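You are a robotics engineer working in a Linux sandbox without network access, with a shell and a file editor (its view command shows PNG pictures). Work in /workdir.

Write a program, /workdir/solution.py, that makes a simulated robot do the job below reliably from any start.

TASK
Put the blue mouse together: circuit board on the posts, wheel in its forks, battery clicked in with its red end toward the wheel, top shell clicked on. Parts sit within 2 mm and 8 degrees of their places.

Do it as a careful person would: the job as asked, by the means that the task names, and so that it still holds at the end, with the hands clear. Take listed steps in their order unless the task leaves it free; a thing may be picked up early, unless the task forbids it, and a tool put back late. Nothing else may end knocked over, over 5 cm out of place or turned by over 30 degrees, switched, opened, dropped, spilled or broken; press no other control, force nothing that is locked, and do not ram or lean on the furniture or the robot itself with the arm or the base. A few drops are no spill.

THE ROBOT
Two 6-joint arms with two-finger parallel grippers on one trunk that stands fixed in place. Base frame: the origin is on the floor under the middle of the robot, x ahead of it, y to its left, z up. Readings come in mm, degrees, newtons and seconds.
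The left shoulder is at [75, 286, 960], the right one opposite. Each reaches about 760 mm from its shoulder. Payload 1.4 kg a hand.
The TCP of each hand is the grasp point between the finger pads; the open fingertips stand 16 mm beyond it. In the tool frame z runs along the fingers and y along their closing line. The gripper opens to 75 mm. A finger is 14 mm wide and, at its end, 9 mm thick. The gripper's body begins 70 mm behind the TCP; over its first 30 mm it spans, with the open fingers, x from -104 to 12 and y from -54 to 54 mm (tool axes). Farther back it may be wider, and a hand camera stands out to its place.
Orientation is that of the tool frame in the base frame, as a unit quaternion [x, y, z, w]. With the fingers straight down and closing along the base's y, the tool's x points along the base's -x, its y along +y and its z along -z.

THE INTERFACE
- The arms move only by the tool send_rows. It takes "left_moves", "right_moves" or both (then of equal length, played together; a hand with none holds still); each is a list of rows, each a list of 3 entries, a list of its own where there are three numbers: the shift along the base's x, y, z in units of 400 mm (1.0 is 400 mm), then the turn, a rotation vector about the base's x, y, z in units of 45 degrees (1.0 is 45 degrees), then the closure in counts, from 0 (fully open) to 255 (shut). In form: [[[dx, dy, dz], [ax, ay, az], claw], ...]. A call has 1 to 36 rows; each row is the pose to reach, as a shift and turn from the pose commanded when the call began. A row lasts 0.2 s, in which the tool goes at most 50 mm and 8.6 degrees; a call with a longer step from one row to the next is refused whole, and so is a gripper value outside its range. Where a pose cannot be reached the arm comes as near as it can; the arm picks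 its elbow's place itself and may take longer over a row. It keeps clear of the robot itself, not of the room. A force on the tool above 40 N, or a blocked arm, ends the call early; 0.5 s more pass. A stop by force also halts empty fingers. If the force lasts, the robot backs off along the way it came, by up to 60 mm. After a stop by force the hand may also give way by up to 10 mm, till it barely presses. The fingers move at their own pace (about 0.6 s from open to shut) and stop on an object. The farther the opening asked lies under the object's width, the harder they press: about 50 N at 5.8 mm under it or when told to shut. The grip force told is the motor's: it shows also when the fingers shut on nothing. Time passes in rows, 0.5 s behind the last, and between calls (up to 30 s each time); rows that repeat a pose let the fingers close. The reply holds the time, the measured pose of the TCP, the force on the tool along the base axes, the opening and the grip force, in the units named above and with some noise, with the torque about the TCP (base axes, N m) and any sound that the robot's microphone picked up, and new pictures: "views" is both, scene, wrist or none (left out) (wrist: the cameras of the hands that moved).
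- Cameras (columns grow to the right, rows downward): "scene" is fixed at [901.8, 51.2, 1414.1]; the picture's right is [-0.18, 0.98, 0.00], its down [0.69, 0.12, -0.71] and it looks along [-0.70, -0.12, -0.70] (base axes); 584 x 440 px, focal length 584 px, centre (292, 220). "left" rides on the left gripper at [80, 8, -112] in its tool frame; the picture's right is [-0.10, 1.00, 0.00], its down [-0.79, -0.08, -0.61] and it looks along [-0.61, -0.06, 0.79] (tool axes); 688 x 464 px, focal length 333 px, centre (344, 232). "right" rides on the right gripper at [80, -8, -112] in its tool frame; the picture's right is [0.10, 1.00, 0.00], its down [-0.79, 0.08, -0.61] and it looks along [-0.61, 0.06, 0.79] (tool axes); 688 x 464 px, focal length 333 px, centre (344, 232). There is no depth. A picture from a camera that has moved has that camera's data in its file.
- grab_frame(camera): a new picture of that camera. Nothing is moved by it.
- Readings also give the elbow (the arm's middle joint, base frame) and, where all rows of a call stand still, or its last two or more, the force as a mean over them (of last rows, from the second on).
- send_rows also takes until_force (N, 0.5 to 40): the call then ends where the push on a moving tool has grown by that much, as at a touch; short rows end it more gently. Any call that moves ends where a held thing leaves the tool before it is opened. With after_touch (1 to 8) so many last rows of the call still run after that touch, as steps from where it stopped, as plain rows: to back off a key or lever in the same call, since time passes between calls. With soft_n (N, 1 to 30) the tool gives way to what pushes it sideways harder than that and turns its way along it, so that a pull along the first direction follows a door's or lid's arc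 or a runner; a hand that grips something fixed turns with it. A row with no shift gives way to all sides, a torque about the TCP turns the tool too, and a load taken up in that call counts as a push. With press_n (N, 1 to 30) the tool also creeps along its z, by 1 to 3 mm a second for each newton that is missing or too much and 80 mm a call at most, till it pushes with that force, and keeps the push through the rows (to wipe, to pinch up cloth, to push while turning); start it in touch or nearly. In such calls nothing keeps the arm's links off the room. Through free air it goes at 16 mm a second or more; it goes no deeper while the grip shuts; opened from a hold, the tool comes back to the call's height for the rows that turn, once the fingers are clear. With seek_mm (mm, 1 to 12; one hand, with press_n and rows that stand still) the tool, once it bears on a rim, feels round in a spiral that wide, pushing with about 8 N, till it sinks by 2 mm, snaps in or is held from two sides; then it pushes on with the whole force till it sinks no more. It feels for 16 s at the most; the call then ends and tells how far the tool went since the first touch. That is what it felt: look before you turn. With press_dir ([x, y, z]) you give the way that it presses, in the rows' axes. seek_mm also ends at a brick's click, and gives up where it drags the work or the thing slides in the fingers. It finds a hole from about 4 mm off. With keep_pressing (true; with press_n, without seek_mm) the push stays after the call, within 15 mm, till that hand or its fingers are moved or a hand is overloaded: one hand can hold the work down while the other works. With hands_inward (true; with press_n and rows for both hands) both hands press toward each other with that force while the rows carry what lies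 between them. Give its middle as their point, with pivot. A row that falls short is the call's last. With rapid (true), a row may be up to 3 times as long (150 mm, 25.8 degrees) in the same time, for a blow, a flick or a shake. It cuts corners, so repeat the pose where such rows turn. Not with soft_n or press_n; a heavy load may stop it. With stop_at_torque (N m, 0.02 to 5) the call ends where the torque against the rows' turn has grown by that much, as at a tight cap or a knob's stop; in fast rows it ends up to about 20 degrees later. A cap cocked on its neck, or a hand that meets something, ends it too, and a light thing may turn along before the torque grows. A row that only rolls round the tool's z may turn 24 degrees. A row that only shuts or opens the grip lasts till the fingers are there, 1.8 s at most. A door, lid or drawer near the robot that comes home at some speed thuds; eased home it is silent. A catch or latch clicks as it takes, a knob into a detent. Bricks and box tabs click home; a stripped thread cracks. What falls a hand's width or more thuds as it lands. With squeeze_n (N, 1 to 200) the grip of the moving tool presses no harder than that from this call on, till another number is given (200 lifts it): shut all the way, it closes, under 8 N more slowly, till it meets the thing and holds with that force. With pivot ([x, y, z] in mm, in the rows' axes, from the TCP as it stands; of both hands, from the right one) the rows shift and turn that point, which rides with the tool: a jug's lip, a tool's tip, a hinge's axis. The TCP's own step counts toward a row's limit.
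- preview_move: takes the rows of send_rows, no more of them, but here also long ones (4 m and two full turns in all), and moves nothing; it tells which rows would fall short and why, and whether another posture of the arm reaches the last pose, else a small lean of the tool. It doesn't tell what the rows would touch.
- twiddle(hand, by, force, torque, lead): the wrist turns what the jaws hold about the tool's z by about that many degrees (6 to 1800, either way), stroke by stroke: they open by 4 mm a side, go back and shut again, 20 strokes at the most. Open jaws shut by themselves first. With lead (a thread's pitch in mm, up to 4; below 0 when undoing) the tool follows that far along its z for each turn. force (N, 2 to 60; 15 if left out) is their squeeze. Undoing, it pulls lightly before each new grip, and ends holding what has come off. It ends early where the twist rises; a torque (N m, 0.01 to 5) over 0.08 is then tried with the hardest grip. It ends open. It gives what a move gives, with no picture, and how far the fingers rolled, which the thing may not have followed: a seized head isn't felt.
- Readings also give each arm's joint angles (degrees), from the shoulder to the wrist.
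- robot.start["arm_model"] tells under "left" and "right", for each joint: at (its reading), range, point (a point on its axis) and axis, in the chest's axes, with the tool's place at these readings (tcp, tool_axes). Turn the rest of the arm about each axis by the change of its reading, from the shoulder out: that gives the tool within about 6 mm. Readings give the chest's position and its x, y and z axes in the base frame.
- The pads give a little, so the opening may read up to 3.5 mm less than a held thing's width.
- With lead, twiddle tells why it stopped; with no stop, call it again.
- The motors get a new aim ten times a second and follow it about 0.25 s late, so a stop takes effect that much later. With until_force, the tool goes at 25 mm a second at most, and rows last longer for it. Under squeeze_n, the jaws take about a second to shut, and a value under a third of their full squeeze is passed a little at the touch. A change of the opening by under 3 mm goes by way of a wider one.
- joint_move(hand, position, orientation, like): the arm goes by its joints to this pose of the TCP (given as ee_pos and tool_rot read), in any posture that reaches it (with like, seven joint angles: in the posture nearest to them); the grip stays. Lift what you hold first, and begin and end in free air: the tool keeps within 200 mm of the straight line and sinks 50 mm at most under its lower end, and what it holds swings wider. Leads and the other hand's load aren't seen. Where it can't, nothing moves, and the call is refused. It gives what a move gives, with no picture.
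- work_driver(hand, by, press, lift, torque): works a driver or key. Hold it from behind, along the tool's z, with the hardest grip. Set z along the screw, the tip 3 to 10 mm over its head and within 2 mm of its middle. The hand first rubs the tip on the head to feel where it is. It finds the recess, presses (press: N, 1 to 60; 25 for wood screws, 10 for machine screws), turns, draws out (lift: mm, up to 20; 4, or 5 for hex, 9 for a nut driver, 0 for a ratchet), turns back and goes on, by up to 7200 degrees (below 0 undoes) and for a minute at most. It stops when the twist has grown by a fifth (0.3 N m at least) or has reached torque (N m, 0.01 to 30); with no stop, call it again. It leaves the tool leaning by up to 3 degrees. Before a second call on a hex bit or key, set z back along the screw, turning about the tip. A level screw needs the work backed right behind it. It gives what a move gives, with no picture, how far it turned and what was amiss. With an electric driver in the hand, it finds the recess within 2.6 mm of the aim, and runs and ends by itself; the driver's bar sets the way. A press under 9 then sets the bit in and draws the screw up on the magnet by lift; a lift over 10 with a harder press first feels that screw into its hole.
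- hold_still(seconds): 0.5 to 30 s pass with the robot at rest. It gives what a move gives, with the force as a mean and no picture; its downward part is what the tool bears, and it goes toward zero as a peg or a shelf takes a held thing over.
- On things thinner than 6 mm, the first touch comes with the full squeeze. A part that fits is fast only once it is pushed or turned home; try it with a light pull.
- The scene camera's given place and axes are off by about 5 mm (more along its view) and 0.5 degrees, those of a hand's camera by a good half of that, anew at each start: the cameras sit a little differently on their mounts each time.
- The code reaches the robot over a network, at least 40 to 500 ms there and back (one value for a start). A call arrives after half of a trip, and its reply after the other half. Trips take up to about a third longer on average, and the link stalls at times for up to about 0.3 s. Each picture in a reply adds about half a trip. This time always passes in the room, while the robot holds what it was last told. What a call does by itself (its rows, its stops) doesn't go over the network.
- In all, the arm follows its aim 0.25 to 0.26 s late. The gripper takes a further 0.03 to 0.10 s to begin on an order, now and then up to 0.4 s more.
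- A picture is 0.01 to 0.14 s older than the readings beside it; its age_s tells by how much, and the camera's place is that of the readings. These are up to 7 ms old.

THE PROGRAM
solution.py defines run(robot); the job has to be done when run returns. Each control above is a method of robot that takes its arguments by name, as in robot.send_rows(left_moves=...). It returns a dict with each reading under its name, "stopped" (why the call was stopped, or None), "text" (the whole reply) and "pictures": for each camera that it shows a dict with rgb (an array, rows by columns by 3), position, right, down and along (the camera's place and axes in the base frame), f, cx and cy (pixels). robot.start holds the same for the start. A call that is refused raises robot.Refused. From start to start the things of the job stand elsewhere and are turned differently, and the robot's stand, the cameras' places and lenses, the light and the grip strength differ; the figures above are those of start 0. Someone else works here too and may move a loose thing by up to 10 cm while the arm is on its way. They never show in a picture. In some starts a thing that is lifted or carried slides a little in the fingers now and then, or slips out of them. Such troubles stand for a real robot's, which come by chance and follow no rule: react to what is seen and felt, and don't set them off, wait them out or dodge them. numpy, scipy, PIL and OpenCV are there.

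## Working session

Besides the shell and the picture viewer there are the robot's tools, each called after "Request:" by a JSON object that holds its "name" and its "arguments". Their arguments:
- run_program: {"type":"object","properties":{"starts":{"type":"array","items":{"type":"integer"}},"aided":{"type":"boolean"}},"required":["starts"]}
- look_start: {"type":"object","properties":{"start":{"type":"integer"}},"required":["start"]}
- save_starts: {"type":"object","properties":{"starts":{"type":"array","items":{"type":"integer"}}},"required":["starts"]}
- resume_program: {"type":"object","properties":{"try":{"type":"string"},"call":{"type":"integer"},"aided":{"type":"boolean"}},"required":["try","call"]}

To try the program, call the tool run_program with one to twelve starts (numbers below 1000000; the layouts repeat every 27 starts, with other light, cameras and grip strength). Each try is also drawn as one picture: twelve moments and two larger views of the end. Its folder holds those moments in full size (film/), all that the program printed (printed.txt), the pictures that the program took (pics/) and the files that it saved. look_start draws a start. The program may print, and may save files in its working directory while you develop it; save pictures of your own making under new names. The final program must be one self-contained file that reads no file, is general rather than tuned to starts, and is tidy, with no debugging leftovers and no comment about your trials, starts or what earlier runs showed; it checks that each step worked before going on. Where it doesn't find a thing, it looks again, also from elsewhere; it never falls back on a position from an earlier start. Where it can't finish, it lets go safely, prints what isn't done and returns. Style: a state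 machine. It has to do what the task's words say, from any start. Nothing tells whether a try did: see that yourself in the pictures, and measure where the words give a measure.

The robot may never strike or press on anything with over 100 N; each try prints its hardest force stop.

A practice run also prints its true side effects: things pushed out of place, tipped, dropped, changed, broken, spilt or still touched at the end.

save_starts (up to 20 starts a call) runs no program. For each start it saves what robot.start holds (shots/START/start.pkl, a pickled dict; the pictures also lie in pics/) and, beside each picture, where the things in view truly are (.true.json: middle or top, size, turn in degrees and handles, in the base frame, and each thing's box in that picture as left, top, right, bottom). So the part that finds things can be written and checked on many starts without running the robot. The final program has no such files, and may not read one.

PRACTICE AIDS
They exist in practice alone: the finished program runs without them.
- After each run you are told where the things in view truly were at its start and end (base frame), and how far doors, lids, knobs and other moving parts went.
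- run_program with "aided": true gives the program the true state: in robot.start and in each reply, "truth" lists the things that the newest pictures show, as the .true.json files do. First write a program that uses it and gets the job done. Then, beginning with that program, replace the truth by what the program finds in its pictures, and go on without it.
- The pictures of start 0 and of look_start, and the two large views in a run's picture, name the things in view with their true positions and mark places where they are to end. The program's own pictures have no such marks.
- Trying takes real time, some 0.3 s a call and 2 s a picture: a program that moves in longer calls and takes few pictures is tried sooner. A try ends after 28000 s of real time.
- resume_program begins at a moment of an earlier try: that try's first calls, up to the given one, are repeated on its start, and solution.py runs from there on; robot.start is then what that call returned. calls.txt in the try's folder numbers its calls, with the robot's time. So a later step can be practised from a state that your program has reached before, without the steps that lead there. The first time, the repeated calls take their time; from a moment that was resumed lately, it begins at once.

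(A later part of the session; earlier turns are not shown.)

```bash
cd /workdir && cat src/a_geom.py src/b_mesh.py src/c_parts.py
```

```text
import collections
import copy
import dataclasses
import functools
import itertools

import cv2
import numpy as np
from scipy.spatial import Delaunay
from scipy.spatial.transform import Rotation

# Lengths are in mm, angles in radians unless a name says otherwise, poses are 4 x 4 matrices.

# ---------------------------------------------------------------- geometry

X, Y, Z = np.eye(3)
DEG = np.pi / 180


def unit(v):
    return v / np.maximum(np.linalg.norm(v, axis=-1, keepdims=True), 1e-12)


def turn(v):
    """The rotation matrix of a rotation vector."""
    angle = float(np.sqrt(np.dot(v, v)))
    if angle < 1e-12:
        return np.eye(3)
    x, y, z = np.asarray(v) / angle
    k = np.array([[0, -z, y], [z, 0, -x], [-y, x, 0]])
    return np.eye(3) + np.sin(angle) * k + (1 - np.cos(angle)) * k @ k


def turn_vector(rot):
    cosine = (rot[0, 0] + rot[1, 1] + rot[2, 2] - 1) / 2
    if cosine < -0.9:
        return Rotation.from_matrix(rot).as_rotvec()
    axis = np.array([rot[2, 1] - rot[1, 2], rot[0, 2] - rot[2, 0], rot[1, 0] - rot[0, 1]]) / 2
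    sine = max(np.sqrt(axis @ axis), 1e-12)
    return axis * np.arctan2(sine, cosine) / sine


def pose(place=(0, 0, 0), rot=None):
    out = np.eye(4)
    out[:3, 3] = place
    if rot is not None:
        out[:3, :3] = rot
    return out


def inverse(frame):
    return pose(-frame[:3, :3].T @ frame[:3, 3], frame[:3, :3].T)


def apply(frame, points):
    return np.asarray(points, float) @ frame[:3, :3].T + frame[:3, 3]


def nudge(frame, step):
    """The pose after a shift and a turn (six numbers) along its own axes."""
    return frame @ pose(step[:3], turn(step[3:]))


def difference(frame, other):
    """The six numbers that nudge frame to other."""
    rel = inverse(frame) @ other
    return np.r_[rel[:3, 3], turn_vector(rel[:3, :3])]


def heading(frame):
    return np.arctan2(frame[1, 0] - frame[0, 1], frame[0, 0] + frame[1, 1])


def upright(frame, axis):
    """The pose, rolled about one of its own axes until its z points up as far as it can."""
    roll = np.arctan2(np.cross(frame[:3, 2], Z) @ frame[:3, axis], frame[2, 2])
    return frame @ pose(rot=turn(roll * np.eye(3)[axis]))


# ---------------------------------------------------------------- models of the things

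class Model:
    """A coloured triangle mesh made of closed solids."""

    def __init__(self):
        self.points, self.faces, self.colours, self.lines = np.zeros((0, 3)), [], [], []

    def solid(self, points, faces, colours):
        faces = np.array(faces)
        if np.linalg.det((points - points.mean(0))[faces]).sum() < 0:
            faces = faces[:, ::-1]
        self.faces += list(faces + len(self.points))
        self.colours += colours
        self.points = np.vstack([self.points, points])

    def loft(self, rings, colours):
        """Joins rings of points and caps both ends; one colour, or one per cap and band."""
        n, last = len(rings[0]), len(rings) - 1
        colours = colours if isinstance(colours, list) else [colours] * (last + 2)
        faces = [(0, i + 1, i) for i in range(1, n - 1)]
        paint = [colours[0]] * (n - 2)
        for k, i in itertools.product(range(last), range(n)):
            a, b = k * n + i, k * n + (i + 1) % n
            faces += [(a, b, b + n), (a, b + n, a + n)]
            paint += [colours[k + 1]] * 2
        faces += [(last * n, last * n + i, last * n + i + 1) for i in range(1, n - 1)]
        self.solid(np.vstack(rings).astype(float), faces, paint + [colours[-1]] * (n - 2))

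    def box(self, xs, ys, zs, colour):
        corners = [(xs[0], ys[0]), (xs[1], ys[0]), (xs[1], ys[1]), (xs[0], ys[1])]
        self.loft([at_height(corners, z) for z in zs], colour)

    def lathe(self, origin, axis, profile, colours, sides=20):
        """A solid of revolution; the profile holds (radius, place along the axis)."""
        u = np.roll(axis, 1)
        ring = circle(1 / np.sqrt(np.sinc(2 / sides)), sides) @ np.array([u, np.cross(axis, u)])
        self.loft([np.asarray(origin) + r * ring + h * axis for r, h in profile], colours)

    def plate(self, loops, span, colour, axes=(0, 1, 2)):
        """An outline with holes (these run the other way round), drawn out over a span."""
        flat = np.vstack(loops).astype(float)
        contours = [np.float32(loop) for loop in loops]
        cap = []
        for face in Delaunay(flat).simplices:
            middle = tuple(flat[face].mean(0))
            if sum(cv2.pointPolygonTest(c, middle, False) > 0 for c in contours) == 1:
                cap.append(face)
        n, first = len(flat), 0
        faces = [f[::-1] for f in cap] + [f + n for f in cap]
        for loop in loops:
            for i in range(len(loop)):
                a, b = first + i, first + (i + 1) % len(loop)
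                faces += [(a, b, b + n), (a, b + n, a + n)]
            first += len(loop)
        points = np.zeros((2 * n, 3))
        points[:, list(axes)] = np.vstack([at_height(flat, h) for h in span])
        self.solid(points, faces, [colour] * len(faces))

    def seam(self, points):
        """A thin dark line on the surface."""
        first = len(self.points)
        self.lines += [(first + i, first + i + 1) for i in range(len(points) - 1)]
        self.points = np.vstack([self.points, points])

    def include(self, other, place):
        first = len(self.points)
        self.faces += list(other.faces + first)
        self.colours += list(other.colours)
        self.lines += list(other.lines + first)
        self.points = np.vstack([self.points, other.points + place])

    def finish(self, exact=None):
        """Finds the edges. Points that are not exact only hide what lies behind them."""
        self.faces, self.colours = np.array(self.faces), np.array(self.colours, float)
        a, b, c = self.points[self.faces].transpose(1, 0, 2)
        self.normals = unit(np.cross(b - a, c - a))
        shared = {}
        for index, face in enumerate(self.faces.tolist()):
            for i in range(3):
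                shared.setdefault(tuple(sorted((face[i], face[i - 1]))), []).append(index)
        shared = {ends: sides for ends, sides in shared.items()
                  if len(sides) == 2 and (exact is None or exact[list(ends)].all())}
        self.edges, self.sides = np.array(list(shared)), np.array(list(shared.values()))
        one, two = self.sides.T
        self.sharp = ((self.normals[one] * self.normals[two]).sum(1) < np.cos(38 * DEG)) | (
            self.colours[one] != self.colours[two]).any(1)
        self.lines = np.array(self.lines, int).reshape(-1, 2)
        self.length = np.ptp(self.points, axis=0).max()
        return self


def at_height(flat, z):
    return np.c_[np.asarray(flat, float), np.broadcast_to(z, len(flat))]


def circle(radius, sides, centre=(0, 0)):
    angles = np.arange(sides) * 2 * np.pi / sides
    return np.c_[np.cos(angles), np.sin(angles)] * radius + centre


def mirrored(half):
    """A closed outline from its right half, which is listed from back to front."""
    half = np.asarray(half, float)
    return np.vstack([half, half[::-1] * (-1, 1)])


def rounded(xs, ys, radius, steps=3):
    corners = [(xs[1] - radius, ys[1] - radius), (xs[0] + radius, ys[1] - radius),
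               (xs[0] + radius, ys[0] + radius), (xs[1] - radius, ys[0] + radius)]
    return np.array([np.add(corner, (radius * np.cos(a), radius * np.sin(a)))
                     for k, corner in enumerate(corners)
                     for a in (k + np.linspace(0, 1, steps + 1)) * np.pi / 2])


GREY, WHITE, STEEL, DULL = (100, 106, 110), (215, 215, 205), (175, 172, 160), (120, 120, 116)
GREEN, BLACK, CREAM, RED = (50, 100, 65), (48, 48, 48), (190, 180, 135), (195, 45, 45)
GOLD, ORANGE, BLUE, PALE = (200, 150, 50), (215, 100, 30), (45, 90, 170), (165, 165, 160)
DARK, TAUPE, SAND = (25, 30, 45), (120, 112, 102), (160, 152, 142)

# Each part's x points to the mouse's right, its y to the mouse's front (the wheel's end), its z up.
STATIONS = 58 * np.array([-1, -.965, -.91, -.83, -.72, -.55, -.3, 0, .3, .55, .72, .83, .91, .965, 1])


def half_width(y):
    return 29.05 * (1 - np.abs(y / 59.55) ** 3.17) ** (1 / 3.17)


def bottom_shell():
    model = Model()
    outline = mirrored(np.c_[half_width(STATIONS), STATIONS])
    inside = outline * (0.88, 0.94)
    model.loft([at_height(outline, 0), at_height(outline, 7.1), at_height(inside, 7.1), at_height(inside, 1)], GREY)
    outer, inner = (mirrored(np.vstack([np.multiply(quarter, (1, -1)), quarter[-2::-1]])) for quarter in (
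        [(12.4, 55.2), (17.0, 52.1), (21.5, 45.2), (25.3, 30.3), (26.4, 0)],
        [(11.8, 53.7), (15.7, 51.3), (20.0, 44.9), (23.8, 30.3), (24.9, 0)]))
    model.loft([at_height(outer, 1.2), at_height(outer, 11), at_height(inner, 11), at_height(inner, 2)], GREY)
    for side in (-1, 1):
        model.lathe((side * 12, 15, 0), Z, [(3.35, 2), (3.35, 5.1)], GREY, 12)
        model.lathe((side * 12, 15, 0), Z, [(1.55, 5.1), (1.55, 9.8), (0.3, 12.5)], [DULL, DULL, STEEL, STEEL], 10)
        for span in ((-49.8, -35.1), (-9.2, 5.4)):
            model.box((side * 8.4, side * 9.65), span, (2, 9.6), GREY)
    model.box((-12, 12), (40.5, 43.4), (2, 5.1), GREY)
    for span in ((-50.3, -48.8), (3.4, 5.9)):
        model.box((-7.3, 7.3), span, (2, 15.1), [DULL, DULL, STEEL])
    for xs, ys in (((-4.15, 4.15), (-5.85, -4.05)), ((-0.9, 0.9), (-9.1, -0.8)), ((-3.7, 3.7), (-40.8, -39.1))):
        model.box(xs, ys, (2, 2.1), WHITE)
    return model.finish()


def circuit_board():
    model = Model()
    holes = [circle(2.18, 12, (side * 12, -13))[::-1] for side in (-1, 1)]
    model.plate([rounded((-17.5, 17.5), (-18, 18), 2.1), *holes], (0, 1.6), GREEN)
    model.box((-5.5, 5.5), (-16, -8), (1.6, 4.05), BLACK)
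    model.lathe((0, -12, 0), Z, [(1.5, 4.05), (1.5, 4.25)], GOLD, 12)
    for side in (-1, 1):
        model.box((side * 10.3, side * 16.25), (2.6, 15.4), (1.6, 8), BLACK)
        model.box((side * 11.75, side * 14.8), (11.25, 12.8), (8, 8.95), RED)
        model.box((side * 4.2, side * 7.6), (1, 11.05), (1.6, 13.9), CREAM)
        for end in (-1, 1):
            model.loft([at_height(np.multiply([(x, y), (7.6, y), (7.6, 5.05), (x, 5.05)], (side, end)) + (0, 6), z)
                        for x, y, z in ((4.2, 1.8, 12.9), (4.2, 1.8, 15.8), (5.55, 3.8, 18.4))], CREAM)
    return model.finish()


def scroll_wheel():
    model = Model()
    model.lathe((0, 0, 0), X, [(12, -3.5), (12, 3.5)], ORANGE, 28)
    for side in (-1, 1):
        model.lathe((0, 0, 0), X, [(8.5, side * 3.5), (8.5, side * 4.1)], PALE)
        model.lathe((0, 0, 0), X, [(1.4, side * 4.1), (1.4, side * 8.7)], STEEL, 10)
    return model.finish()


def battery_cell():
    model = Model()
    model.lathe((0, 0, 0), Y, [(5.7, -25.1), (6.95, -25), (6.95, 10.15), (6.95, 24), (2.6, 24), (2.6, 25.4)],
                [STEEL, BLACK, BLACK, RED, RED, STEEL, STEEL], 24)
    return model.finish()


def top_shell():
    crest = [14.9, 18.5, 21.4, 24.55, 26.2, 27.9, 27.85, 26.85, 25.05, 22.8, 20.6, 18.45, 16.7, 14.6, 12.6]
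    across = np.cos(np.linspace(0, np.pi, 21))
    across = np.r_[1, np.sign(across) * np.abs(across) ** 0.8, -1]

    def surface(x, y):
        x, y = np.broadcast_arrays(x, y)
        dome = (1 - np.minimum(1, np.abs(x / half_width(y))) ** 2.6) ** (1 / 2.6)
        return np.c_[x, y, 7.7 + (np.interp(y, STATIONS, crest) - 7.7) * dome]

    def section(y):
        points = surface(across * half_width(y), y)
        points[[0, -1], 2] = 0
        return points

    model = Model()
    model.loft([section(y) for y in STATIONS], BLUE)
    model.seam(section(2.1)[1:-1])
    for span in ((2.1, 21.2), (46.9, 57)):
        model.seam(surface(0, np.linspace(*span, 4)))
    model.loft([surface([-4.4, 4.4, 4.4, -4.4], y) + np.outer([-0.3, -0.3, 0.25, 0.25], Z)
                for y in np.linspace(21.2, 46.9, 5)], DARK)
    return model.finish()


def screw_tub():
    model = Model()
    outline = circle(1, 32)
    outline /= (np.abs(outline) ** 5).sum(1, keepdims=True) ** (1 / 5)
    model.loft([at_height(outline * (69.7 - inset, 58.5 - inset), z)
                for inset, z in ((11, 0), (0, 53), (3.7, 53), (14.7, 3))], [TAUPE, TAUPE, SAND, TAUPE, TAUPE])
    return model.finish()


# Cuts through a finger: tool z, front and back x, thickness at front and back, gap to the pad's plane.
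FINGER = np.array([(16, 3.4, -7.2, 2.7, 2, 0), (13, 3.2, -10.2, 3.5, 3, 0), (8, 3.4, -15.1, 4.2, 4, 0),
                   (0, 3.4, -22.5, 5.7, 5, 0.2), (-10, 3.2, -31.5, 7.5, 6, 0.8), (-25, 3.7, -45, 13, 8, 1.7),
                   (-45, 3.3, -60.5, 22, 10, 2.4), (-68, 10, -90, 23, 12, 3.5)])


def gripper(opening):
    model = Model()
    for side in (-1, 1):
        model.loft([np.array([(x, side * (opening / 2 + y), z)
                              for x, y in ((front, gap), (front, thick), (back, thin), (back, gap))])
                    for z, front, back, thick, thin, gap in FINGER], BLACK)
    model.box((-100, 10), (-54, 54), (-100, -68), BLACK)
    return model.finish(exact=model.points[:, 2] > -50)


@dataclasses.dataclass
class Hold:
    """A place on a part for the fingertips."""
    point: tuple
    width: float            # between the pads
    room: float             # the fingers open this much wider
    give: float             # they may stop this much higher
    across: int = 0         # the part's axis along which they close
    cost: float = 0


@dataclasses.dataclass(eq=False)
class Part:
    name: str
    model: Model
    hue: tuple = None       # middle, spread (degrees) and least saturation of its colour
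    area: float = 0         # of that colour, seen from above
    patch: tuple = None     # the middle of that colour
    rest: float = 0         # height of its origin over the bench when it lies there
    lean: float = 3         # degrees by which it may lean as it lies
    axis: int = None        # it looks the same when it is turned about this axis
    seat: tuple = None      # its origin when it is in place, in the bottom shell's axes
    entry: float = 0        # height over the seat at which it can first touch
    holds: tuple = ()
    steepest: int = 0       # degrees by which the fingers' backs may be pitched down
    clicks: bool = False

    def __post_init__(self):
        self.low, self.high = self.model.points.min(0), self.model.points.max(0)
        self.centre = (self.low + self.high) / 2
        self.patch = self.centre if self.patch is None else np.array(self.patch)
        self.corners = np.array(list(itertools.product(*zip(self.low, self.high))))

    def spreads(self, shift, angle):
        return spreads(shift, np.broadcast_to(angle, 3) * (np.arange(3) != self.axis))


TUB = Part("tub of screws", screw_tub(), patch=(0, 0, 6), rest=-4, lean=0.3)
BASE = Part("bottom shell", bottom_shell(), area=5000, rest=0.8, lean=0.3)
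BOARD = Part("circuit board", circuit_board(), (145, 40, 0.09), 900, lean=20, seat=(0, 28, 5.1), entry=7.4,
             holds=(Hold((0, 6, 10.8), 15.2, 12, 2.5), Hold((0, 6, 8), 10, 13, 3.5, across=1, cost=0.7)), steepest=15)
WHEEL = Part("wheel", scroll_wheel(), (20, 11, 0.5), 250, rest=13, axis=0, seat=(0, 34, 20.4), entry=14,
             holds=(Hold((0, 0, 5.2), 8.2, 16, 2.5),), steepest=10)
BATTERY = Part("battery", battery_cell(), (358, 11, 0.42), 190, (0, 17, 0), rest=7, axis=1, seat=(0, -22.7, 9),
               entry=13, holds=(Hold((0, 0, -3.2), 13.9, 11, 2.5),), clicks=True)
TOP = Part("top shell", top_shell(), (217, 16, 0.35), 5500, seat=(0, 0, 7.1), entry=25.5,
           holds=tuple(Hold((0, y, 3), 58, 7, 10, cost=(y / 14) ** 2) for y in (0, -12, 12, -24)),
           steepest=10, clicks=True)
ORDER = (BOARD, WHEEL, BATTERY, TOP)


@functools.cache
def assembled(parts):
    """The bottom shell with these parts in place, as one model."""
    model = Model()
    model.include(BASE.model, 0)
    for part in parts:
        model.include(part.model, part.seat)
    return model.finish()
```

```bash
cd /workdir && cat src/d_vision.py src/g_sight.py
```

```text
# ---------------------------------------------------------------- fitting models to pictures

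BACKGROUND = np.array([165.0, 165.0, 155.0])


def spread_out(counts):
    """For groups of these sizes: each member's group, and its rank in the group."""
    group = np.repeat(np.arange(len(counts)), counts)
    return group, np.arange(len(group)) - (np.cumsum(counts) - counts)[group]


class Picture:
    """One camera picture. Its frame is the camera's pose: x right, y down, z along the view."""

    def __init__(self, data):
        self.rgb = np.ascontiguousarray(data["rgb"])
        self.smooth = cv2.GaussianBlur(self.rgb.astype(np.float32), (0, 0), 0.6)
        axes = np.c_[data["right"], data["down"], data["along"]]
        self.frame = pose(data["position"], Rotation.from_matrix(axes).as_matrix())
        self.focal = float(data["f"])
        self.centre = np.array([data["cx"], data["cy"]], float) - 0.5
        self.size = np.array(self.rgb.shape[1::-1])

    def halved(self):
        small = copy.copy(self)
        vars(small).pop("slopes", None)
        small.smooth = cv2.pyrDown(self.smooth)
        small.focal, small.centre, small.size = self.focal / 2, self.centre / 2, (self.size + 1) // 2
        return small

    def slopes(self):
        soft = cv2.GaussianBlur(self.smooth, (0, 0), 1.0)
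        return np.pad(np.dstack(np.gradient(soft, axis=(1, 0))), ((100, 100), (100, 100), (0, 0)))

    def pyramid(self, pixels):
        """Ever finer copies of the picture, from one in which this span is at most 100 pixels."""
        return (self.halved.pyramid(pixels / 2) if pixels > 100 else []) + [self]

    def project(self, points):
        """Pixels of points that are given in the camera's axes."""
        return points[..., :2] / np.maximum(points[..., 2:], 1.0) * self.focal + self.centre

    def ray(self, pixels):
        flat = (np.asarray(pixels, float) - self.centre) / self.focal
        return np.concatenate([flat, np.ones(flat.shape[:-1] + (1,))], -1)

    def contains(self, pixels, margin=2):
        return ((pixels > margin) & (pixels < self.size - 1 - margin)).all(-1)

    def read(self, pixels):
        grid = np.float32(pixels).reshape(len(pixels), -1, 2)
        found = cv2.remap(self.smooth, grid, None, cv2.INTER_LINEAR, borderMode=cv2.BORDER_REPLICATE)
        return found.reshape(pixels.shape[:-1] + (3,))


class Drawing:
    """What a picture should show of some models, each at a pose in the camera's axes."""

    def __init__(self, picture, placed):
        self.picture = picture
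        up = picture.frame[2, :3]
        corners, normals, colours, owners = [], [], [], []
        for index, (model, frame) in enumerate(placed):
            points = apply(frame, model.points)[model.faces]
            normal = model.normals @ frame[:3, :3].T
            shown = ((points[:, 0] * normal).sum(1) < 0) & (points[:, :, 2].min(1) > 5)
            light = 0.6 + 0.4 * np.clip(normal[shown] @ up, 0, 1)
            corners.append(points[shown])
            normals.append(normal[shown])
            colours.append(model.colours[shown] * light[:, None])
            owners.append(np.full(shown.sum(), index))
        corners, self.normals = np.concatenate(corners), np.concatenate(normals)
        self.colours = np.vstack(colours + [BACKGROUND])
        self.owners = np.concatenate(owners + [[-1]])
        self.offsets = (corners[:, 0] * self.normals).sum(1)
        self.flat = picture.project(corners)
        self.sides = np.roll(self.flat, 1, axis=1) - self.flat
        self.low, self.high = self.flat.min(1), self.flat.max(1)

    def cast(self, pixels):
        """The nearest face at each pixel (-1 for none) and its depth."""
        order = np.argsort(pixels[:, 1])
        first, last = np.searchsorted(pixels[order, 1], [self.low[:, 1], self.high[:, 1]])
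        face, rank = spread_out(last - first)
        row = order[first[face] + rank]
        near = (pixels[row, 0] >= self.low[face, 0]) & (pixels[row, 0] <= self.high[face, 0])
        row, face = row[near], face[near]
        a, b = self.flat[face] - pixels[row, None], self.sides[face]
        inside = (a[..., 0] * b[..., 1] >= a[..., 1] * b[..., 0]).all(1)
        row, face = row[inside], face[inside]
        depth = self.offsets[face] / (self.picture.ray(pixels[row]) * self.normals[face]).sum(1)
        order = np.argsort(-depth)
        faces, depths = np.full(len(pixels), -1), np.full(len(pixels), np.inf)
        faces[row[order]], depths[row[order]] = face[order], depth[order]
        return faces, depths


class Edges:
    """Points on a model's visible edges, with the colour step that each should show."""

    def __init__(self, picture, model, frame, others=(), spacing=2.5, least=10.0):
        points = apply(frame, model.points)
        facing = ((points[model.faces[:, 0]] * (model.normals @ frame[:3, :3].T)).sum(1) < 0)[model.sides]
        ends = model.edges[(facing[:, 0] != facing[:, 1]) | (facing[:, 0] & model.sharp)]
        is_seam = np.r_[np.zeros(len(ends), bool), np.ones(len(model.lines), bool)]
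        ends = np.vstack([ends, model.lines])
        flat = picture.project(points)
        along = flat[ends[:, 1]] - flat[ends[:, 0]]
        length = np.minimum(np.linalg.norm(along, axis=1), 1000) * (points[ends, 2].min(1) > 5)
        counts = np.diff(np.round(np.r_[0, np.cumsum(length)] / spacing)).astype(int)
        edge, rank = spread_out(counts)
        share = (rank + 0.5) / counts[edge]
        ends, is_seam = ends[edge], is_seam[edge]
        own = model.points[ends[:, 0]] * (1 - share[:, None]) + model.points[ends[:, 1]] * share[:, None]
        seen = apply(frame, own)
        pixels = picture.project(seen)
        normals = unit(along[edge][:, ::-1] * (-1, 1))
        drawing = Drawing(picture, [(model, frame), *others])
        behind, depth_behind = drawing.cast(pixels - 0.35 * normals)
        ahead, depth_ahead = drawing.cast(pixels + 0.35 * normals)
        step = drawing.colours[ahead] - drawing.colours[behind]
        step[is_seam] = -0.5 * drawing.colours[ahead[is_seam]]
        contrast = np.linalg.norm(step, axis=1)
        slack = np.where(is_seam, 1.5, 0.4)
        keep = picture.contains(pixels) & (contrast > least) & (
            np.maximum(depth_behind, depth_ahead) > seen[:, 2] - slack)
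        self.points, self.pixels, self.normals, self.is_seam = own[keep], pixels[keep], normals[keep], is_seam[keep]
        self.contrast, step = contrast[keep], step[keep]
        self.brightness = (drawing.colours[ahead] + drawing.colours[behind])[keep].mean(1) / 2
        tint = step - step.mean(1, keepdims=True)
        tinted = np.clip((np.linalg.norm(tint, axis=1, keepdims=True) - 15) / 25, 0, 1) * ~self.is_seam[:, None]
        self.step = unit(step - 0.75 * tinted * (step - tint))
        self.picture = picture

    def __len__(self):
        return len(self.points)

    def scan(self, reach):
        """Measures how well the expected step shows across each edge point, every half pixel."""
        steps = np.arange(-reach - 1.5, reach + 1.6, 0.5)
        across = self.pixels[:, None] + steps[None, :, None] * self.normals[:, None]
        side = self.normals[:, None, ::-1] * (-1, 1)
        colours = sum(self.picture.read(across + k * side) for k in (-1, 0, 1)) / 3
        level = (colours * self.step[:, None]).sum(2)
        slope = level[:, 4:-2] - level[:, 2:-4]
        ridge = level[:, 3:-3] - np.maximum(level[:, :-6], level[:, 6:])
        self.response = np.maximum(np.where(self.is_seam[:, None], ridge, slope), 0)
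        self.steps = steps[3:-3]
        left, mid, right = self.response[:, :-2], self.response[:, 1:-1], self.response[:, 2:]
        is_peak = (mid > left) & (mid >= right)
        self.peaks = self.steps[1:-1] + 0.25 * (right - left) / np.maximum(2 * mid - left - right, 1e-6) * is_peak
        light = np.clip(colours[:, 4:-4].mean(2) / self.brightness[:, None], 0.25, 1)
        expected = 2.0 * np.sqrt(light) + 0.08 * self.contrast[:, None] * light
        self.strength = is_peak * mid ** 2 / (mid ** 2 + expected ** 2)

    def match(self, offsets, spread):
        """For each point, moved by its offset: the miss to the best peak nearby, and a weight."""
        misses = self.peaks - offsets[:, None]
        merit = self.strength ** 2 / (1 + (misses / spread) ** 2) ** 2
        rows, best = np.arange(len(self)), merit.argmax(1)
        return misses[rows, best], merit[rows, best]

    def linearise(self, frame):
        """Each point's offset across its edge at this pose, and how a nudge changes that."""
        seen = apply(frame, self.points)
        pixels = self.picture.project(seen)
        pull = np.c_[self.normals * self.picture.focal,
                     -((pixels - self.picture.centre) * self.normals).sum(1)] / seen[:, 2:]
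        pull = pull @ frame[:3, :3]
        return ((pixels - self.pixels) * self.normals).sum(1), np.c_[pull, np.cross(self.points, pull)]


class Fit:
    """A model's pose in a camera's axes, the share of its edges found, and the pose's information."""

    def __init__(self, frame, score, information, count):
        self.frame, self.score, self.information, self.count = frame, score, information, count


EDGE_NOISE = 1.0


def refine(picture, model, frame, others=(), reaches=(6, 3, 2), prior=None, spacing=2.5):
    """Moves a model from a near pose onto its edges. The prior is (pose, information matrix)."""
    anchor, firmness = prior or (frame, np.diag([1 / 20 ** 2] * 3 + [1 / 0.2 ** 2] * 3))
    for reach in reaches:
        edges = Edges(picture, model, frame, others, spacing)
        if len(edges) < 12:
            return Fit(frame, 0.0, np.zeros((6, 6)), 0)
        edges.scan(reach + 1)
        for spread in np.geomspace(0.6 * reach, max(0.2 * reach, 0.7), 6):
            offsets, slopes = edges.linearise(frame)
            misses, weights = edges.match(offsets, spread)
            weighted = slopes.T * weights / EDGE_NOISE ** 2
            information = weighted @ slopes
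            frame = nudge(frame, np.linalg.solve(information + firmness,
                                                 weighted @ misses + firmness @ difference(frame, anchor)))
    weights = edges.match(edges.linearise(frame)[0], 1.2)[1]
    importance = np.minimum(edges.contrast, 60)
    return Fit(frame, float(weights @ importance / importance.sum()), information, len(edges))


def slide(picture, model, frame, others=(), reach=30, least=30.0):
    """Shifts a model across the picture to where its edges show best; gives the pose and a score."""
    edges = Edges(picture, model, frame, others, least=least)
    if len(edges) < 8:
        return frame, 0.0
    total = np.zeros((2 * reach + 1, 2 * reach + 1), np.float32)
    solid = ~edges.is_seam
    wanted = np.float32(edges.normals[:, :, None] * edges.step[:, None]).reshape(-1, 6)
    for (u, v), want, contrast in zip(np.round(edges.pixels[solid]).astype(int) + 100, wanted[solid],
                                      edges.contrast[solid]):
        found = picture.slopes[v - reach:v + reach + 1, u - reach:u + reach + 1] @ want
        total += found / (np.abs(found) + 0.06 * contrast + 1)
    v, u = np.unravel_index(total.argmax(), total.shape)
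    middle = picture.project(frame[:3, 3])
    before, after = unit(picture.ray([middle, middle + (u - reach, v - reach)]))
    return pose(rot=turn(np.cross(before, after))) @ frame, float(total.max() / max(solid.sum(), 1))


# ---------------------------------------------------------------- seeing things

FIT_NOISE = spreads(0.15, 0.25)
DEPTH_NOISE = 0.003
# Shares of a model's edges: enough where the thing is expected, enough anywhere, and beyond doubt.
PLAUSIBLE, SURE, CLEAR = 0.32, 0.41, 0.55


class Sighting:
    """The best fit of a thing's model in a picture, given what is believed plus some slack."""

    def __init__(self, belief, picture, camera, name, model, others=(), slack=0.0):
        self.belief, self.picture, self.camera, self.name = belief, picture, camera, name
        self.model, self.others, self.slack = model, others, slack
        link = belief.between(camera, name)
        self.guess = link.frame
        along = np.r_[self.guess[:3, 3] @ self.guess[:3, :3], 0, 0, 0] * DEPTH_NOISE
        self.noise = FIT_NOISE + np.outer(along, along)
        self.doubt = belief.doubt(link) + self.noise + slack
        self.firmness = np.linalg.inv(self.doubt)
        self.fit, self.score, self.surprise = None, 0.0, 0.0

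    @property
    def merit(self):
        return self.score - 0.002 * self.surprise ** 2

    def settle(self, frame, levels, reaches=(5, 3, 2)):
        """Refines a start from coarse to fine, and keeps the result if it is the best so far."""
        for level in levels:
            fit = refine(level, self.model, frame, self.others, reaches, (self.guess, self.firmness))
            frame, reaches = fit.frame, (2.5, 2)
        step = difference(self.guess, frame)
        surprise = float(np.sqrt(step @ self.firmness @ step))
        if self.fit is None or fit.score - 0.002 * surprise ** 2 > self.merit:
            self.fit, self.score, self.surprise = fit, fit.score, surprise

    def seek(self):
        """Tries the expected pose, then the shifts, turns and distances that the doubt allows."""
        depth = max(self.guess[2, 3], 50)
        blur = np.sqrt(np.trace(self.doubt[:3, :3]) / 3)
        self.settle(self.guess, [self.picture], (4, 2))
        if self.score < CLEAR or blur > 1.5:
            levels = self.picture.pyramid(self.model.length * self.picture.focal / depth)
            for start in self.starts(levels[0], blur / depth):
                self.settle(start, levels)
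        self.settle(slide(self.picture, self.model, self.fit.frame, self.others, 10, least=10)[0], [self.picture])
        return self

    def starts(self, level, blur):
        def best_of(starts, keep, reach=6):
            tries = [slide(level, self.model, start, self.others, reach) for start in starts]
            return [frame for frame, _ in sorted(tries, key=lambda found: -found[1])[:keep]]

        count = min(int(np.sqrt(self.doubt[5, 5]) * 2.5 / (7 * DEG) + 0.5), 4)
        starts = best_of([self.guess @ pose(rot=turn(7 * DEG * k * Z)) for k in range(-count, count + 1)], 2,
                         int(np.clip(3.5 * blur * level.focal, 4, 60)))
        if blur > 0.015:
            starts = best_of([pose(scale * start[:3, 3], start[:3, :3]) for start in starts
                              for scale in (0.945, 1, 1.055)], len(starts) + 1)
        if np.sqrt(self.doubt[3, 3] + self.doubt[4, 4]) > 11 * DEG:
            starts = best_of(starts + [start @ pose(rot=turn(np.r_[axis, 0])) for start in starts[:2]
                                       for axis in circle(22 * DEG, 8)], 4)
        return starts

    def accept(self):
        self.belief.loosen(self.name, self.slack)
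        pull = self.firmness @ difference(self.guess, self.fit.frame)
        self.belief.absorb(self.camera, self.name, self.fit.frame, self.fit.information, pull, self.noise)


def colour_mask(picture, part, disc):
    """Where the picture has the part's colour; disc makes a round kernel that is so many mm wide."""
    colours = picture.smooth.reshape(-1, 3)
    brightness = colours.sum(1)
    white = np.median(colours[(brightness >= np.percentile(brightness, 60)) & (colours.max(1) < 250)
                              | (brightness <= np.percentile(brightness, 1))], axis=0) + 1
    hue, saturation, value = cv2.split(cv2.cvtColor(picture.smooth * (white.mean() / white), cv2.COLOR_RGB2HSV))
    if part is BASE:
        around = cv2.morphologyEx(value, cv2.MORPH_CLOSE, np.ones_like(disc(70)))
        mask = cv2.morphologyEx(np.uint8((value < 0.72 * around) & (saturation < 0.4)), cv2.MORPH_CLOSE, disc(8))
        return cv2.morphologyEx(mask, cv2.MORPH_OPEN, disc(22))
    middle, spread, least = part.hue
    mask = (np.abs((hue - middle + 180) % 360 - 180) < spread) & (saturation * value > 6) & (saturation > least)
    return cv2.morphologyEx(np.uint8(mask), cv2.MORPH_CLOSE, disc(9))


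def blobs(picture, camera, part):
    """Places on the bench where the picture shows something like the part, each with its misfit."""
    height = BENCH_HEIGHT + part.rest + part.patch[2]

    def on_bench(pixel):
        ray = camera[:3, :3] @ picture.ray(pixel)
        depth = (height - camera[2, 3]) / min(ray[2], -0.1)
        return camera[:3, 3] + depth * ray, depth / picture.focal

    def disc(width):
        return cv2.getStructuringElement(cv2.MORPH_ELLIPSE, (int(width / on_bench(picture.centre)[1] / 2) * 2 + 1,) * 2)

    if part is TUB:
        specks = cv2.morphologyEx(picture.smooth.min(2), cv2.MORPH_TOPHAT, disc(8))
        glitter = cv2.GaussianBlur(specks, (0, 0), len(disc(14)))
        rows, columns = np.nonzero((glitter == cv2.dilate(glitter, np.ones_like(disc(80)))) & (glitter > 1))
        found = [(np.log(glitter.max() / glitter[v, u]), on_bench((u, v))[0]) for u, v in zip(columns, rows)]
    else:
        _, _, stats, centres = cv2.connectedComponentsWithStats(colour_mask(picture, part, disc))
        found = [(abs(np.log(area * scale ** 2 / part.area)), place)
                 for area, (place, scale) in zip(stats[1:, cv2.CC_STAT_AREA], map(on_bench, centres[1:]))]
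    return [(misfit, place) for misfit, place in found if misfit < 1.9 and 150 < place[0] < 720 and abs(place[1]) < 600]


def recognise(picture, camera, part, model, place, lean, others=()):
    """Tries the part's model at a place in every heading, and leaning if it may; gives the best fit."""
    view = inverse(camera)
    depth = apply(view, place)[2]
    levels = picture.pyramid(1.5 * model.length * picture.focal / depth)
    reach = int(max(16, 0.22 * model.length) * levels[0].focal / depth) + 2
    firmness = np.linalg.inv(spreads(10, (lean / 2 + 3, lean / 2 + 3, 10)))
    best = None
    for leans in ([(0, 0)], circle(22 * DEG, 6))[:1 + (lean > 10)]:
        starts = [view @ pose(place, turn(np.r_[axis, 0]) @ turn(yaw * Z)) @ pose(-part.patch)
                  for axis in leans for yaw in np.arange(0, 360, 12) * DEG]
        tries = [slide(levels[0], model, start, others, reach, 10 if part is TUB else 30) for start in starts]
        for start, _ in sorted(tries, key=lambda found: -found[1])[:5]:
            frame, reaches = start, (5, 3, 2)
            for level in levels:
                fit = refine(level, model, frame, others, reaches, (start, firmness))
                frame, reaches = fit.frame, (3, 2)
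            best = fit if best is None or fit.score > best.score else best
        if best.score > CLEAR:
            break
    return best
```

```bash
cd /workdir && cat src/e_arm.py src/f_belief.py src/h_plan.py
```

```text
# ---------------------------------------------------------------- the arms

JOINTS = [0, 1, 3, 4, 5, 6]
LEVER = np.array([1, 1, 1, 150, 150, 150])
STIFFNESS = np.array([80, 80, 80, 10, 10, 10]) * 1000.0     # of the joints, N mm per radian


class Arm:
    """An arm's kinematics and its moves, all in terms of its own readings."""

    def __init__(self, robot, side):
        self.robot, self.side = robot, side
        start = robot.start
        model = start["arm_model"][side]
        chest = pose(start["chest position"], np.array(start["chest axes"]).T)
        self.zero = np.array(model["at"])[JOINTS] * DEG
        self.limits = np.array(model["range"])[JOINTS].T * DEG
        self.pivots = apply(chest, model["point"])[JOINTS]
        self.axes = unit(np.array(model["axis"])[JOINTS] @ chest[:3, :3].T)
        self.rest = chest @ pose(model["tcp"], Rotation.from_matrix(np.array(model["tool_axes"]).T).as_matrix())
        self.claw, self.snapped = 0, False
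        self.read(start)
        self.aim = self.forward(self.joints)[0]
        self.mount = inverse(self.aim) @ Picture(start["pictures"][side]).frame

    def forward(self, joints):
        """The tool's pose, how each joint nudges it, and the joints' places and axes."""
        rot, shift = np.eye(3), np.zeros(3)
        pivots, axes = np.empty((6, 3)), np.empty((6, 3))
        for i in range(6):
            pivots[i], axes[i] = rot @ self.pivots[i] + shift, rot @ self.axes[i]
            rot = rot @ turn(self.axes[i] * (joints[i] - self.zero[i]))
            shift = pivots[i] - rot @ self.pivots[i]
        tool = pose(shift, rot) @ self.rest
        slopes = np.c_[np.cross(axes, tool[:3, 3] - pivots) @ tool[:3, :3], axes @ tool[:3, :3]].T
        return tool, slopes, pivots, axes

    def solve(self, goal, joints):
        """The joint angles for a tool pose, from a guess; None if it is out of reach."""
        for _ in range(25):
            tool, slopes = self.forward(joints)[:2]
            miss, slopes = difference(tool, goal) * LEVER, slopes * LEVER[:, None]
            if np.linalg.norm(miss) < 0.01:
                return joints
            step = np.linalg.solve(slopes.T @ slopes + 4 * np.eye(6), slopes.T @ miss)
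            joints = np.clip(joints + step * min(1, 0.5 / np.abs(step).max()), *(self.limits + [[-0.2], [0.2]]))
            joints[2] = max(joints[2], 15 * DEG)
        return None

    def posture(self, goal):
        """Joint angles with the elbow up for a tool pose, from scratch."""
        toward = goal[:3, 3] - self.pivots[0]
        joints = np.array([np.arctan2(toward[1], toward[0]) * self.axes[0, 2], 0.7, 1.3, 1.0, np.pi / 2, 0])
        tool, slopes = self.forward(joints)[:2]
        joints[5] = heading(inverse(tool) @ goal) * np.sign(slopes[5, 5])
        return self.solve(goal, joints) if abs(joints[5]) < self.limits[1, 5] + 0.4 else None

    def loads(self, joints):
        """The weight's torque on the shoulder, the elbow and the two wrist joints, roughly scaled."""
        tool, _, pivots, axes = self.forward(joints)
        masses = np.array([apply(tool, (-44, 0, -110)), 0.8 * pivots[3], 0.8 * pivots[2]])
        weights = np.array([1, 0.8, 0.8])
        return np.array([np.cross(masses[:n].sum(0) - weights[:n].sum() * pivots[i], -Z) @ axes[i]
                         for i, n in ((1, 3), (2, 2), (3, 1), (4, 1))]) / 300

    def read(self, reply):
        side = self.side
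        self.joints = np.array(reply[side + "_joint angles"])[JOINTS] * DEG
        self.sharpen(pose(reply[side + "_ee_pos"], Rotation.from_quat(reply[side + "_tool_rot"]).as_matrix()))
        self.opening = float(reply[side + "_opening"])
        self.force = np.array(reply.get(side + "_mean force", reply[side + "_contact_force"]), float)
        self.snapped |= any(sound in str(reply.get("heard")) for sound in ("snap", "click"))

    def sharpen(self, tool):
        """Brings the coarsely rounded joint angles in line with a reading of the tool's pose."""
        frame, slopes = self.forward(self.joints)[:2]
        weighted = slopes.T * LEVER ** 2
        self.joints = self.joints + np.linalg.solve(weighted @ slopes + 40 ** 2 * np.eye(6),
                                                    weighted @ difference(frame, tool))

    def send(self, poses, **options):
        """Commands tool poses, one for each row."""
        rows = [[((p[:3, 3] - self.aim[:3, 3]) / 400).tolist(),
                 (turn_vector(p[:3, :3] @ self.aim[:3, :3].T) / (45 * DEG)).tolist(), self.claw] for p in poses]
        reply = self.robot.send_rows(**{self.side + "_moves": rows}, views="none", **options)
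        self.read(reply)
        cut_short = reply["stopped"] or "out of reach" in reply["text"]
        self.aim = self.forward(self.joints)[0] if cut_short else poses[-1]
        return reply

    def follow(self, waypoints, pace=35.0, rest=3, **options):
        """Moves through waypoints in joint space, at most pace mm a row, and rests there."""
        poses, joints = [], self.commanded()
        for goal in waypoints:
            spans = [np.abs(self.forward(at)[1] @ (goal - joints)) for at in (joints, (joints + goal) / 2, goal)]
            count = max(max(np.linalg.norm(s[:3]) / pace, np.linalg.norm(s[3:]) / (7.5 * DEG)) for s in spans)
            poses += [self.forward(at)[0] for at in np.linspace(joints, goal, int(count) + 2)[1:]]
            joints = goal
        poses += poses[-1:] * rest
        replies = []
        while poses and not (replies and replies[-1]["stopped"]):
            count = next((i for i, p in enumerate(poses[:36])
                          if np.linalg.norm(difference(self.aim, p)[3:]) > 150 * DEG), 36)
            replies.append(self.send(poses[:count], **options))
            poses = poses[count:]
        return replies[-1]

    def exert(self, force, point):
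        """Leads the command so that a point of the tool pushes where it is; both are in the tool's axes."""
        torques = self.forward(self.joints)[1].T @ np.r_[force, np.cross(point, force)]
        return self.follow([self.joints + torques / STIFFNESS], 12)

    def lead(self):
        """How far the command lies beyond the tool."""
        return self.aim[:3, 3] - self.forward(self.joints)[0][:3, 3]

    def commanded(self):
        joints = self.solve(self.aim, self.joints)
        return self.joints if joints is None else joints


# ---------------------------------------------------------------- what is known, and how well

def spreads(shift, angle):
    """A covariance of a pose from its spreads in mm and in degrees."""
    return np.diag(np.r_[np.broadcast_to(shift, 3), np.broadcast_to(angle, 3) * DEG] ** 2)


def adjoint(frame):
    rot = frame[:3, :3]
    return np.block([[rot, np.cross(frame[:3, 3], rot.T).T], [np.zeros((3, 3)), rot]])


class Link:
    """A pose, and how each unknown nudges it."""

    def __init__(self, frame, slopes):
        self.frame, self.slopes = frame, slopes

    def __matmul__(self, other):
        return Link(self.frame @ other.frame, adjoint(inverse(other.frame)) @ self.slopes + other.slopes)

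    def inverse(self):
        return Link(inverse(self.frame), -adjoint(self.frame) @ self.slopes)


OFFSET, SAG, DRIFT = slice(0, 6), slice(6, 10), slice(10, 16)
DRIFT_SPREAD, DRIFT_SPAN = np.array([0.15, 0.2, 0.2, 0.3, 0.25, 0.3]) * DEG, 60 * DEG
BENCH_HEIGHT = 764.0


class Belief:
    """A Kalman filter over the arms' errors, the cameras' mounts and the things' poses."""

    def __init__(self, arms, scene_camera, things):
        self.arms = arms
        sizes = {**dict.fromkeys(arms, 16), **{name: 6 for name in
                 ("left camera", "right camera", "scene camera", "bench", *things)}}
        ends = np.cumsum(list(sizes.values()))
        self.blocks = {name: slice(end - size, end) for (name, size), end in zip(sizes.items(), ends)}
        self.cov = np.zeros((ends[-1], ends[-1]))
        self.frames, self.parents, self.errors, self.last_joints = {}, {}, {}, {}
        for side, arm in arms.items():
            self.errors[side], self.last_joints[side] = np.zeros(16), arm.joints
            block = self.blocks[side]
            self.cov[block, block] = np.diag(np.r_[[2.2 * DEG] * 6, [0.6 * DEG] * 4, DRIFT_SPREAD] ** 2)
            self.put(side + " camera", arm.mount, spreads((2.5, 2.5, 4), 0.3), side)
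        self.put("scene camera", scene_camera, spreads((4, 4, 7), 0.45))
        self.put("bench", pose(BENCH_HEIGHT * Z), spreads((0, 0, 8), (0.1, 0.1, 0)))

    def put(self, name, frame, cov, parent=None):
        """Starts a thing afresh, relative to its parent."""
        block = self.blocks[name]
        self.cov[block], self.cov[:, block] = 0, 0
        self.cov[block, block] = cov
        self.frames[name], self.parents[name] = frame, parent

    def loosen(self, name, cov):
        block = self.blocks[name]
        self.cov[block, block] += cov

    def attach(self, name, parent):
        """From now on the thing rides with this parent."""
        link = self.between(parent, name)
        change = np.eye(len(self.cov))
        change[self.blocks[name]] = link.slopes
        self.cov = change @ self.cov @ change.T
        self.frames[name], self.parents[name] = link.frame, parent

    def joint_errors(self, side, joints):
        """How far the true joints are from these readings, and how that depends on the unknowns."""
        slopes = np.c_[np.eye(6), np.eye(6)[:, 1:5] * self.arms[side].loads(joints), np.eye(6)]
        return slopes @ self.errors[side], slopes

    def tool_at(self, side, joints):
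        return self.arms[side].forward(joints + self.joint_errors(side, joints)[0])[0]

    def joints_for(self, side, goal, near=None):
        """The joint readings at which the tool truly is at the goal; None if it can't get there."""
        arm = self.arms[side]
        joints = arm.posture(goal) if near is None else arm.solve(goal, near)
        return None if joints is None else joints - self.joint_errors(side, joints)[0]

    def locate(self, name):
        slopes = np.zeros((6, len(self.cov)))
        if name in self.arms:
            arm = self.arms[name]
            error, inner = self.joint_errors(name, arm.joints)
            frame, outer = arm.forward(arm.joints + error)[:2]
            slopes[:, self.blocks[name]] = outer @ inner
            return Link(frame, slopes)
        slopes[:, self.blocks[name]] = np.eye(6)
        link = Link(self.frames[name], slopes)
        return self.locate(self.parents[name]) @ link if self.parents[name] else link

    def between(self, origin, name):
        return self.locate(origin).inverse() @ self.locate(name)

    def __getitem__(self, name):
        return self.locate(name).frame

    def doubt(self, link):
        return link.slopes @ self.cov @ link.slopes.T

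    def advance(self, side):
        """The part of an arm's error that follows no rule changes as the arm moves."""
        joints = self.arms[side].joints
        kept = np.exp(-(np.linalg.norm(joints - self.last_joints[side]) + 0.1 * DEG) / DRIFT_SPAN)
        rows = np.arange(len(self.cov))[self.blocks[side]][DRIFT]
        self.errors[side][DRIFT] *= kept
        self.cov[rows] *= kept
        self.cov[:, rows] *= kept
        self.cov[rows, rows] += (1 - kept ** 2) * DRIFT_SPREAD ** 2
        self.last_joints[side] = joints

    def absorb(self, origin, name, frame, information, pull=0.0, noise=0.0):
        """Takes in a measured pose of a thing in the origin's axes; pull is the data's slope there."""
        total = np.zeros(len(self.cov))
        for _ in range(3):
            link = self.between(origin, name)
            cross = self.cov @ link.slopes.T
            gain = cross @ np.linalg.inv(information @ (link.slopes @ cross + noise) + np.eye(6))
            step = gain @ (pull - information @ (difference(frame, link.frame) - link.slopes @ total)) - total
            total += step
            for key, block in self.blocks.items():
                if key in self.errors:
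                    self.errors[key] += step[block]
                elif key in self.frames:
                    self.frames[key] = nudge(self.frames[key], step[block])
        self.cov = self.cov - gain @ information @ cross.T
        self.cov = (self.cov + self.cov.T) / 2


# ---------------------------------------------------------------- choosing how to hold a part

FINGERTIP = np.array([-1.6, 0, 16])
DOWN = np.diag([-1.0, 1, -1])
HOVER = 45
BEAM = (pose(), np.array([-50, -432, 0]), np.array([172, 432, 862]))
# A finger takes up the room of these blocks: tool z of the lower face, x of the back, thickness.
FINGER_BLOCKS = ((16, -8.6, 9), (4.5, -38, 12), (-16, -66, 20), (-42, -95, 22))


@functools.cache
def hand_points(opening):
    """Points on the underside of the fingers, the gripper's body and its camera, in the tool's axes."""
    fingers = [(x, side * (opening / 2 + out), z) for z, back, thick in FINGER_BLOCKS for side in (-1, 1)
               for x in np.linspace(back, 5.4, int(-back / 10) + 2) for out in (0, thick)]
    body = itertools.product(np.linspace(-104, 12, 5), np.linspace(-54, 54, 5), [-70])
    camera = [(x, y, z) for x, z in ((55, -92), (80, -103), (105, -120)) for y in (-32, 0, 32)]
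    return np.array([*fingers, *body, *camera])


def clearance(points, boxes):
    """The least distance from the points to boxes, each given as (frame, low corner, high corner)."""
    least = np.inf
    for frame, low, high in boxes:
        inside = apply(inverse(frame), points)
        outside = np.maximum(low - inside, inside - high)
        least = min(least, (np.linalg.norm(np.maximum(outside, 0), axis=1) + np.minimum(outside.max(1), 0)).min())
    return least


def strain(arm, joints):
    """Grows as a posture nears the joints' limits or full stretch."""
    if joints is None:
        return np.inf
    margins = np.minimum(joints - arm.limits[0], arm.limits[1] - joints) / DEG
    elbow = joints[2] / DEG
    if margins.min() < 3 or elbow < 24:
        return np.inf
    return (np.maximum(20 - margins, 0) ** 2).sum() / 100 + (max(52 - elbow, 0) / 12) ** 2


@dataclasses.dataclass
class Grasp:
    """A way to hold a part: facing tells at which of its ends the camera is; the angles are in degrees."""
    part: Part
    hold: Hold
    side: str
    facing: int
    pitch: float
    lean: float

    @property
    def kind(self):
        return self.hold.point, self.side, self.facing

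    @property
    def oddness(self):
        return (self.pitch / 18) ** 2 + (self.lean / 5) ** 2 + self.hold.cost + 0.5 * (self.facing > 0)

    @property
    def opening(self):
        return self.hold.width + self.hold.room

    def tool(self, held=False):
        """The tool's pose in the part's axes. Once held, a part with flat sides lies square to the pads."""
        lean = (0 if held and self.part.axis != 1 else self.lean) * DEG
        rot = turn(self.hold.across * np.pi / 2 * Z) @ turn(lean * Y) @ np.c_[self.facing * Y, self.facing * X, -Z]
        rise = 7 * abs(np.sin(self.pitch * DEG)) + (self.hold.width / 2 + 6) * abs(np.sin(lean))
        return pose(self.hold.point + rise * Z, rot @ turn(self.pitch * DEG * Y)) @ pose(-FINGERTIP)


class Planner:
    """Weighs the grasps for a part; those of a kind that has failed cost more."""

    def __init__(self, belief, part, failed):
        self.belief, self.failed = belief, failed
        choices = itertools.product(part.holds, belief.arms, (-1, 1), range(-35, part.steepest + 1, 5),
                                    (0, -4, 4, -8, 8))
        self.grasps = sorted((Grasp(part, *choice) for choice in choices), key=self.cost)

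    def cost(self, grasp):
        return grasp.oddness + 2 * self.failed.count(grasp.kind)

    def awkwardness(self, grasp, frame, boxes, held):
        """How awkward it is to have the hand on the part at this pose, and above it; infinite if impossible."""
        belief, hand = self.belief, hand_points(grasp.opening)
        arm, tool = belief.arms[grasp.side], frame @ grasp.tool(held)
        points = apply(tool, hand)
        gap = min(clearance(points, boxes), points[hand[:, 2] < 0, 2].min() - belief["bench"][2, 3] - 6)
        if gap < 0:
            return np.inf
        joints = belief.joints_for(grasp.side, tool)
        cost = strain(arm, joints)
        if np.isfinite(cost):
            cost += strain(arm, belief.joints_for(grasp.side, pose(HOVER * Z) @ tool, joints))
        return cost / 2 + (max(10 - gap, 0) / 4) ** 2

    def direct(self, source, around_source, seat, around_seat):
        """The cost of the easiest way from one pose to the other, and its grasp."""
        least, best, at_seat = np.inf, None, {}
        for grasp in itertools.takewhile(lambda grasp: self.cost(grasp) < least, self.grasps):
            key = grasp.side, grasp.tool(held=True).tobytes()
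            if key not in at_seat:
                at_seat[key] = self.awkwardness(grasp, seat, around_seat, held=True)
            cost = self.cost(grasp) + at_seat[key]
            if cost < least:
                cost += self.awkwardness(grasp, source, around_source, held=False)
            if cost < least:
                least, best = cost, grasp
        return least, best

    def shortlist(self, frame, boxes, held):
        """The easiest grasp of each kind at a pose, with its cost."""
        best = {}
        for grasp in self.grasps:
            least = best.get(grasp.kind, (np.inf,))[0]
            if self.cost(grasp) < least:
                cost = self.cost(grasp) + self.awkwardness(grasp, frame, boxes, held)
                if cost < least:
                    best[grasp.kind] = cost, grasp
        return sorted(best.values(), key=lambda choice: choice[0])[:4]

    def detour(self, firsts, seconds, spots, boxes):
        """The easiest way with a change of grasp at one of these spots: its cost, first grasp and stopover."""
        best = np.inf, None, None
        for spot, yaw in itertools.product(spots, np.arange(0, 360, 20) * DEG):
            frame = pose(spot, turn(yaw * Z))
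            after = min((cost + self.awkwardness(grasp, frame, boxes, False) for cost, grasp in seconds), default=99)
            for cost, grasp in firsts:
                if cost + after < best[0]:
                    total = cost + after + self.awkwardness(grasp, frame, boxes, True)
                    best = min(best, (total, grasp, frame), key=lambda way: way[0])
        return best
```

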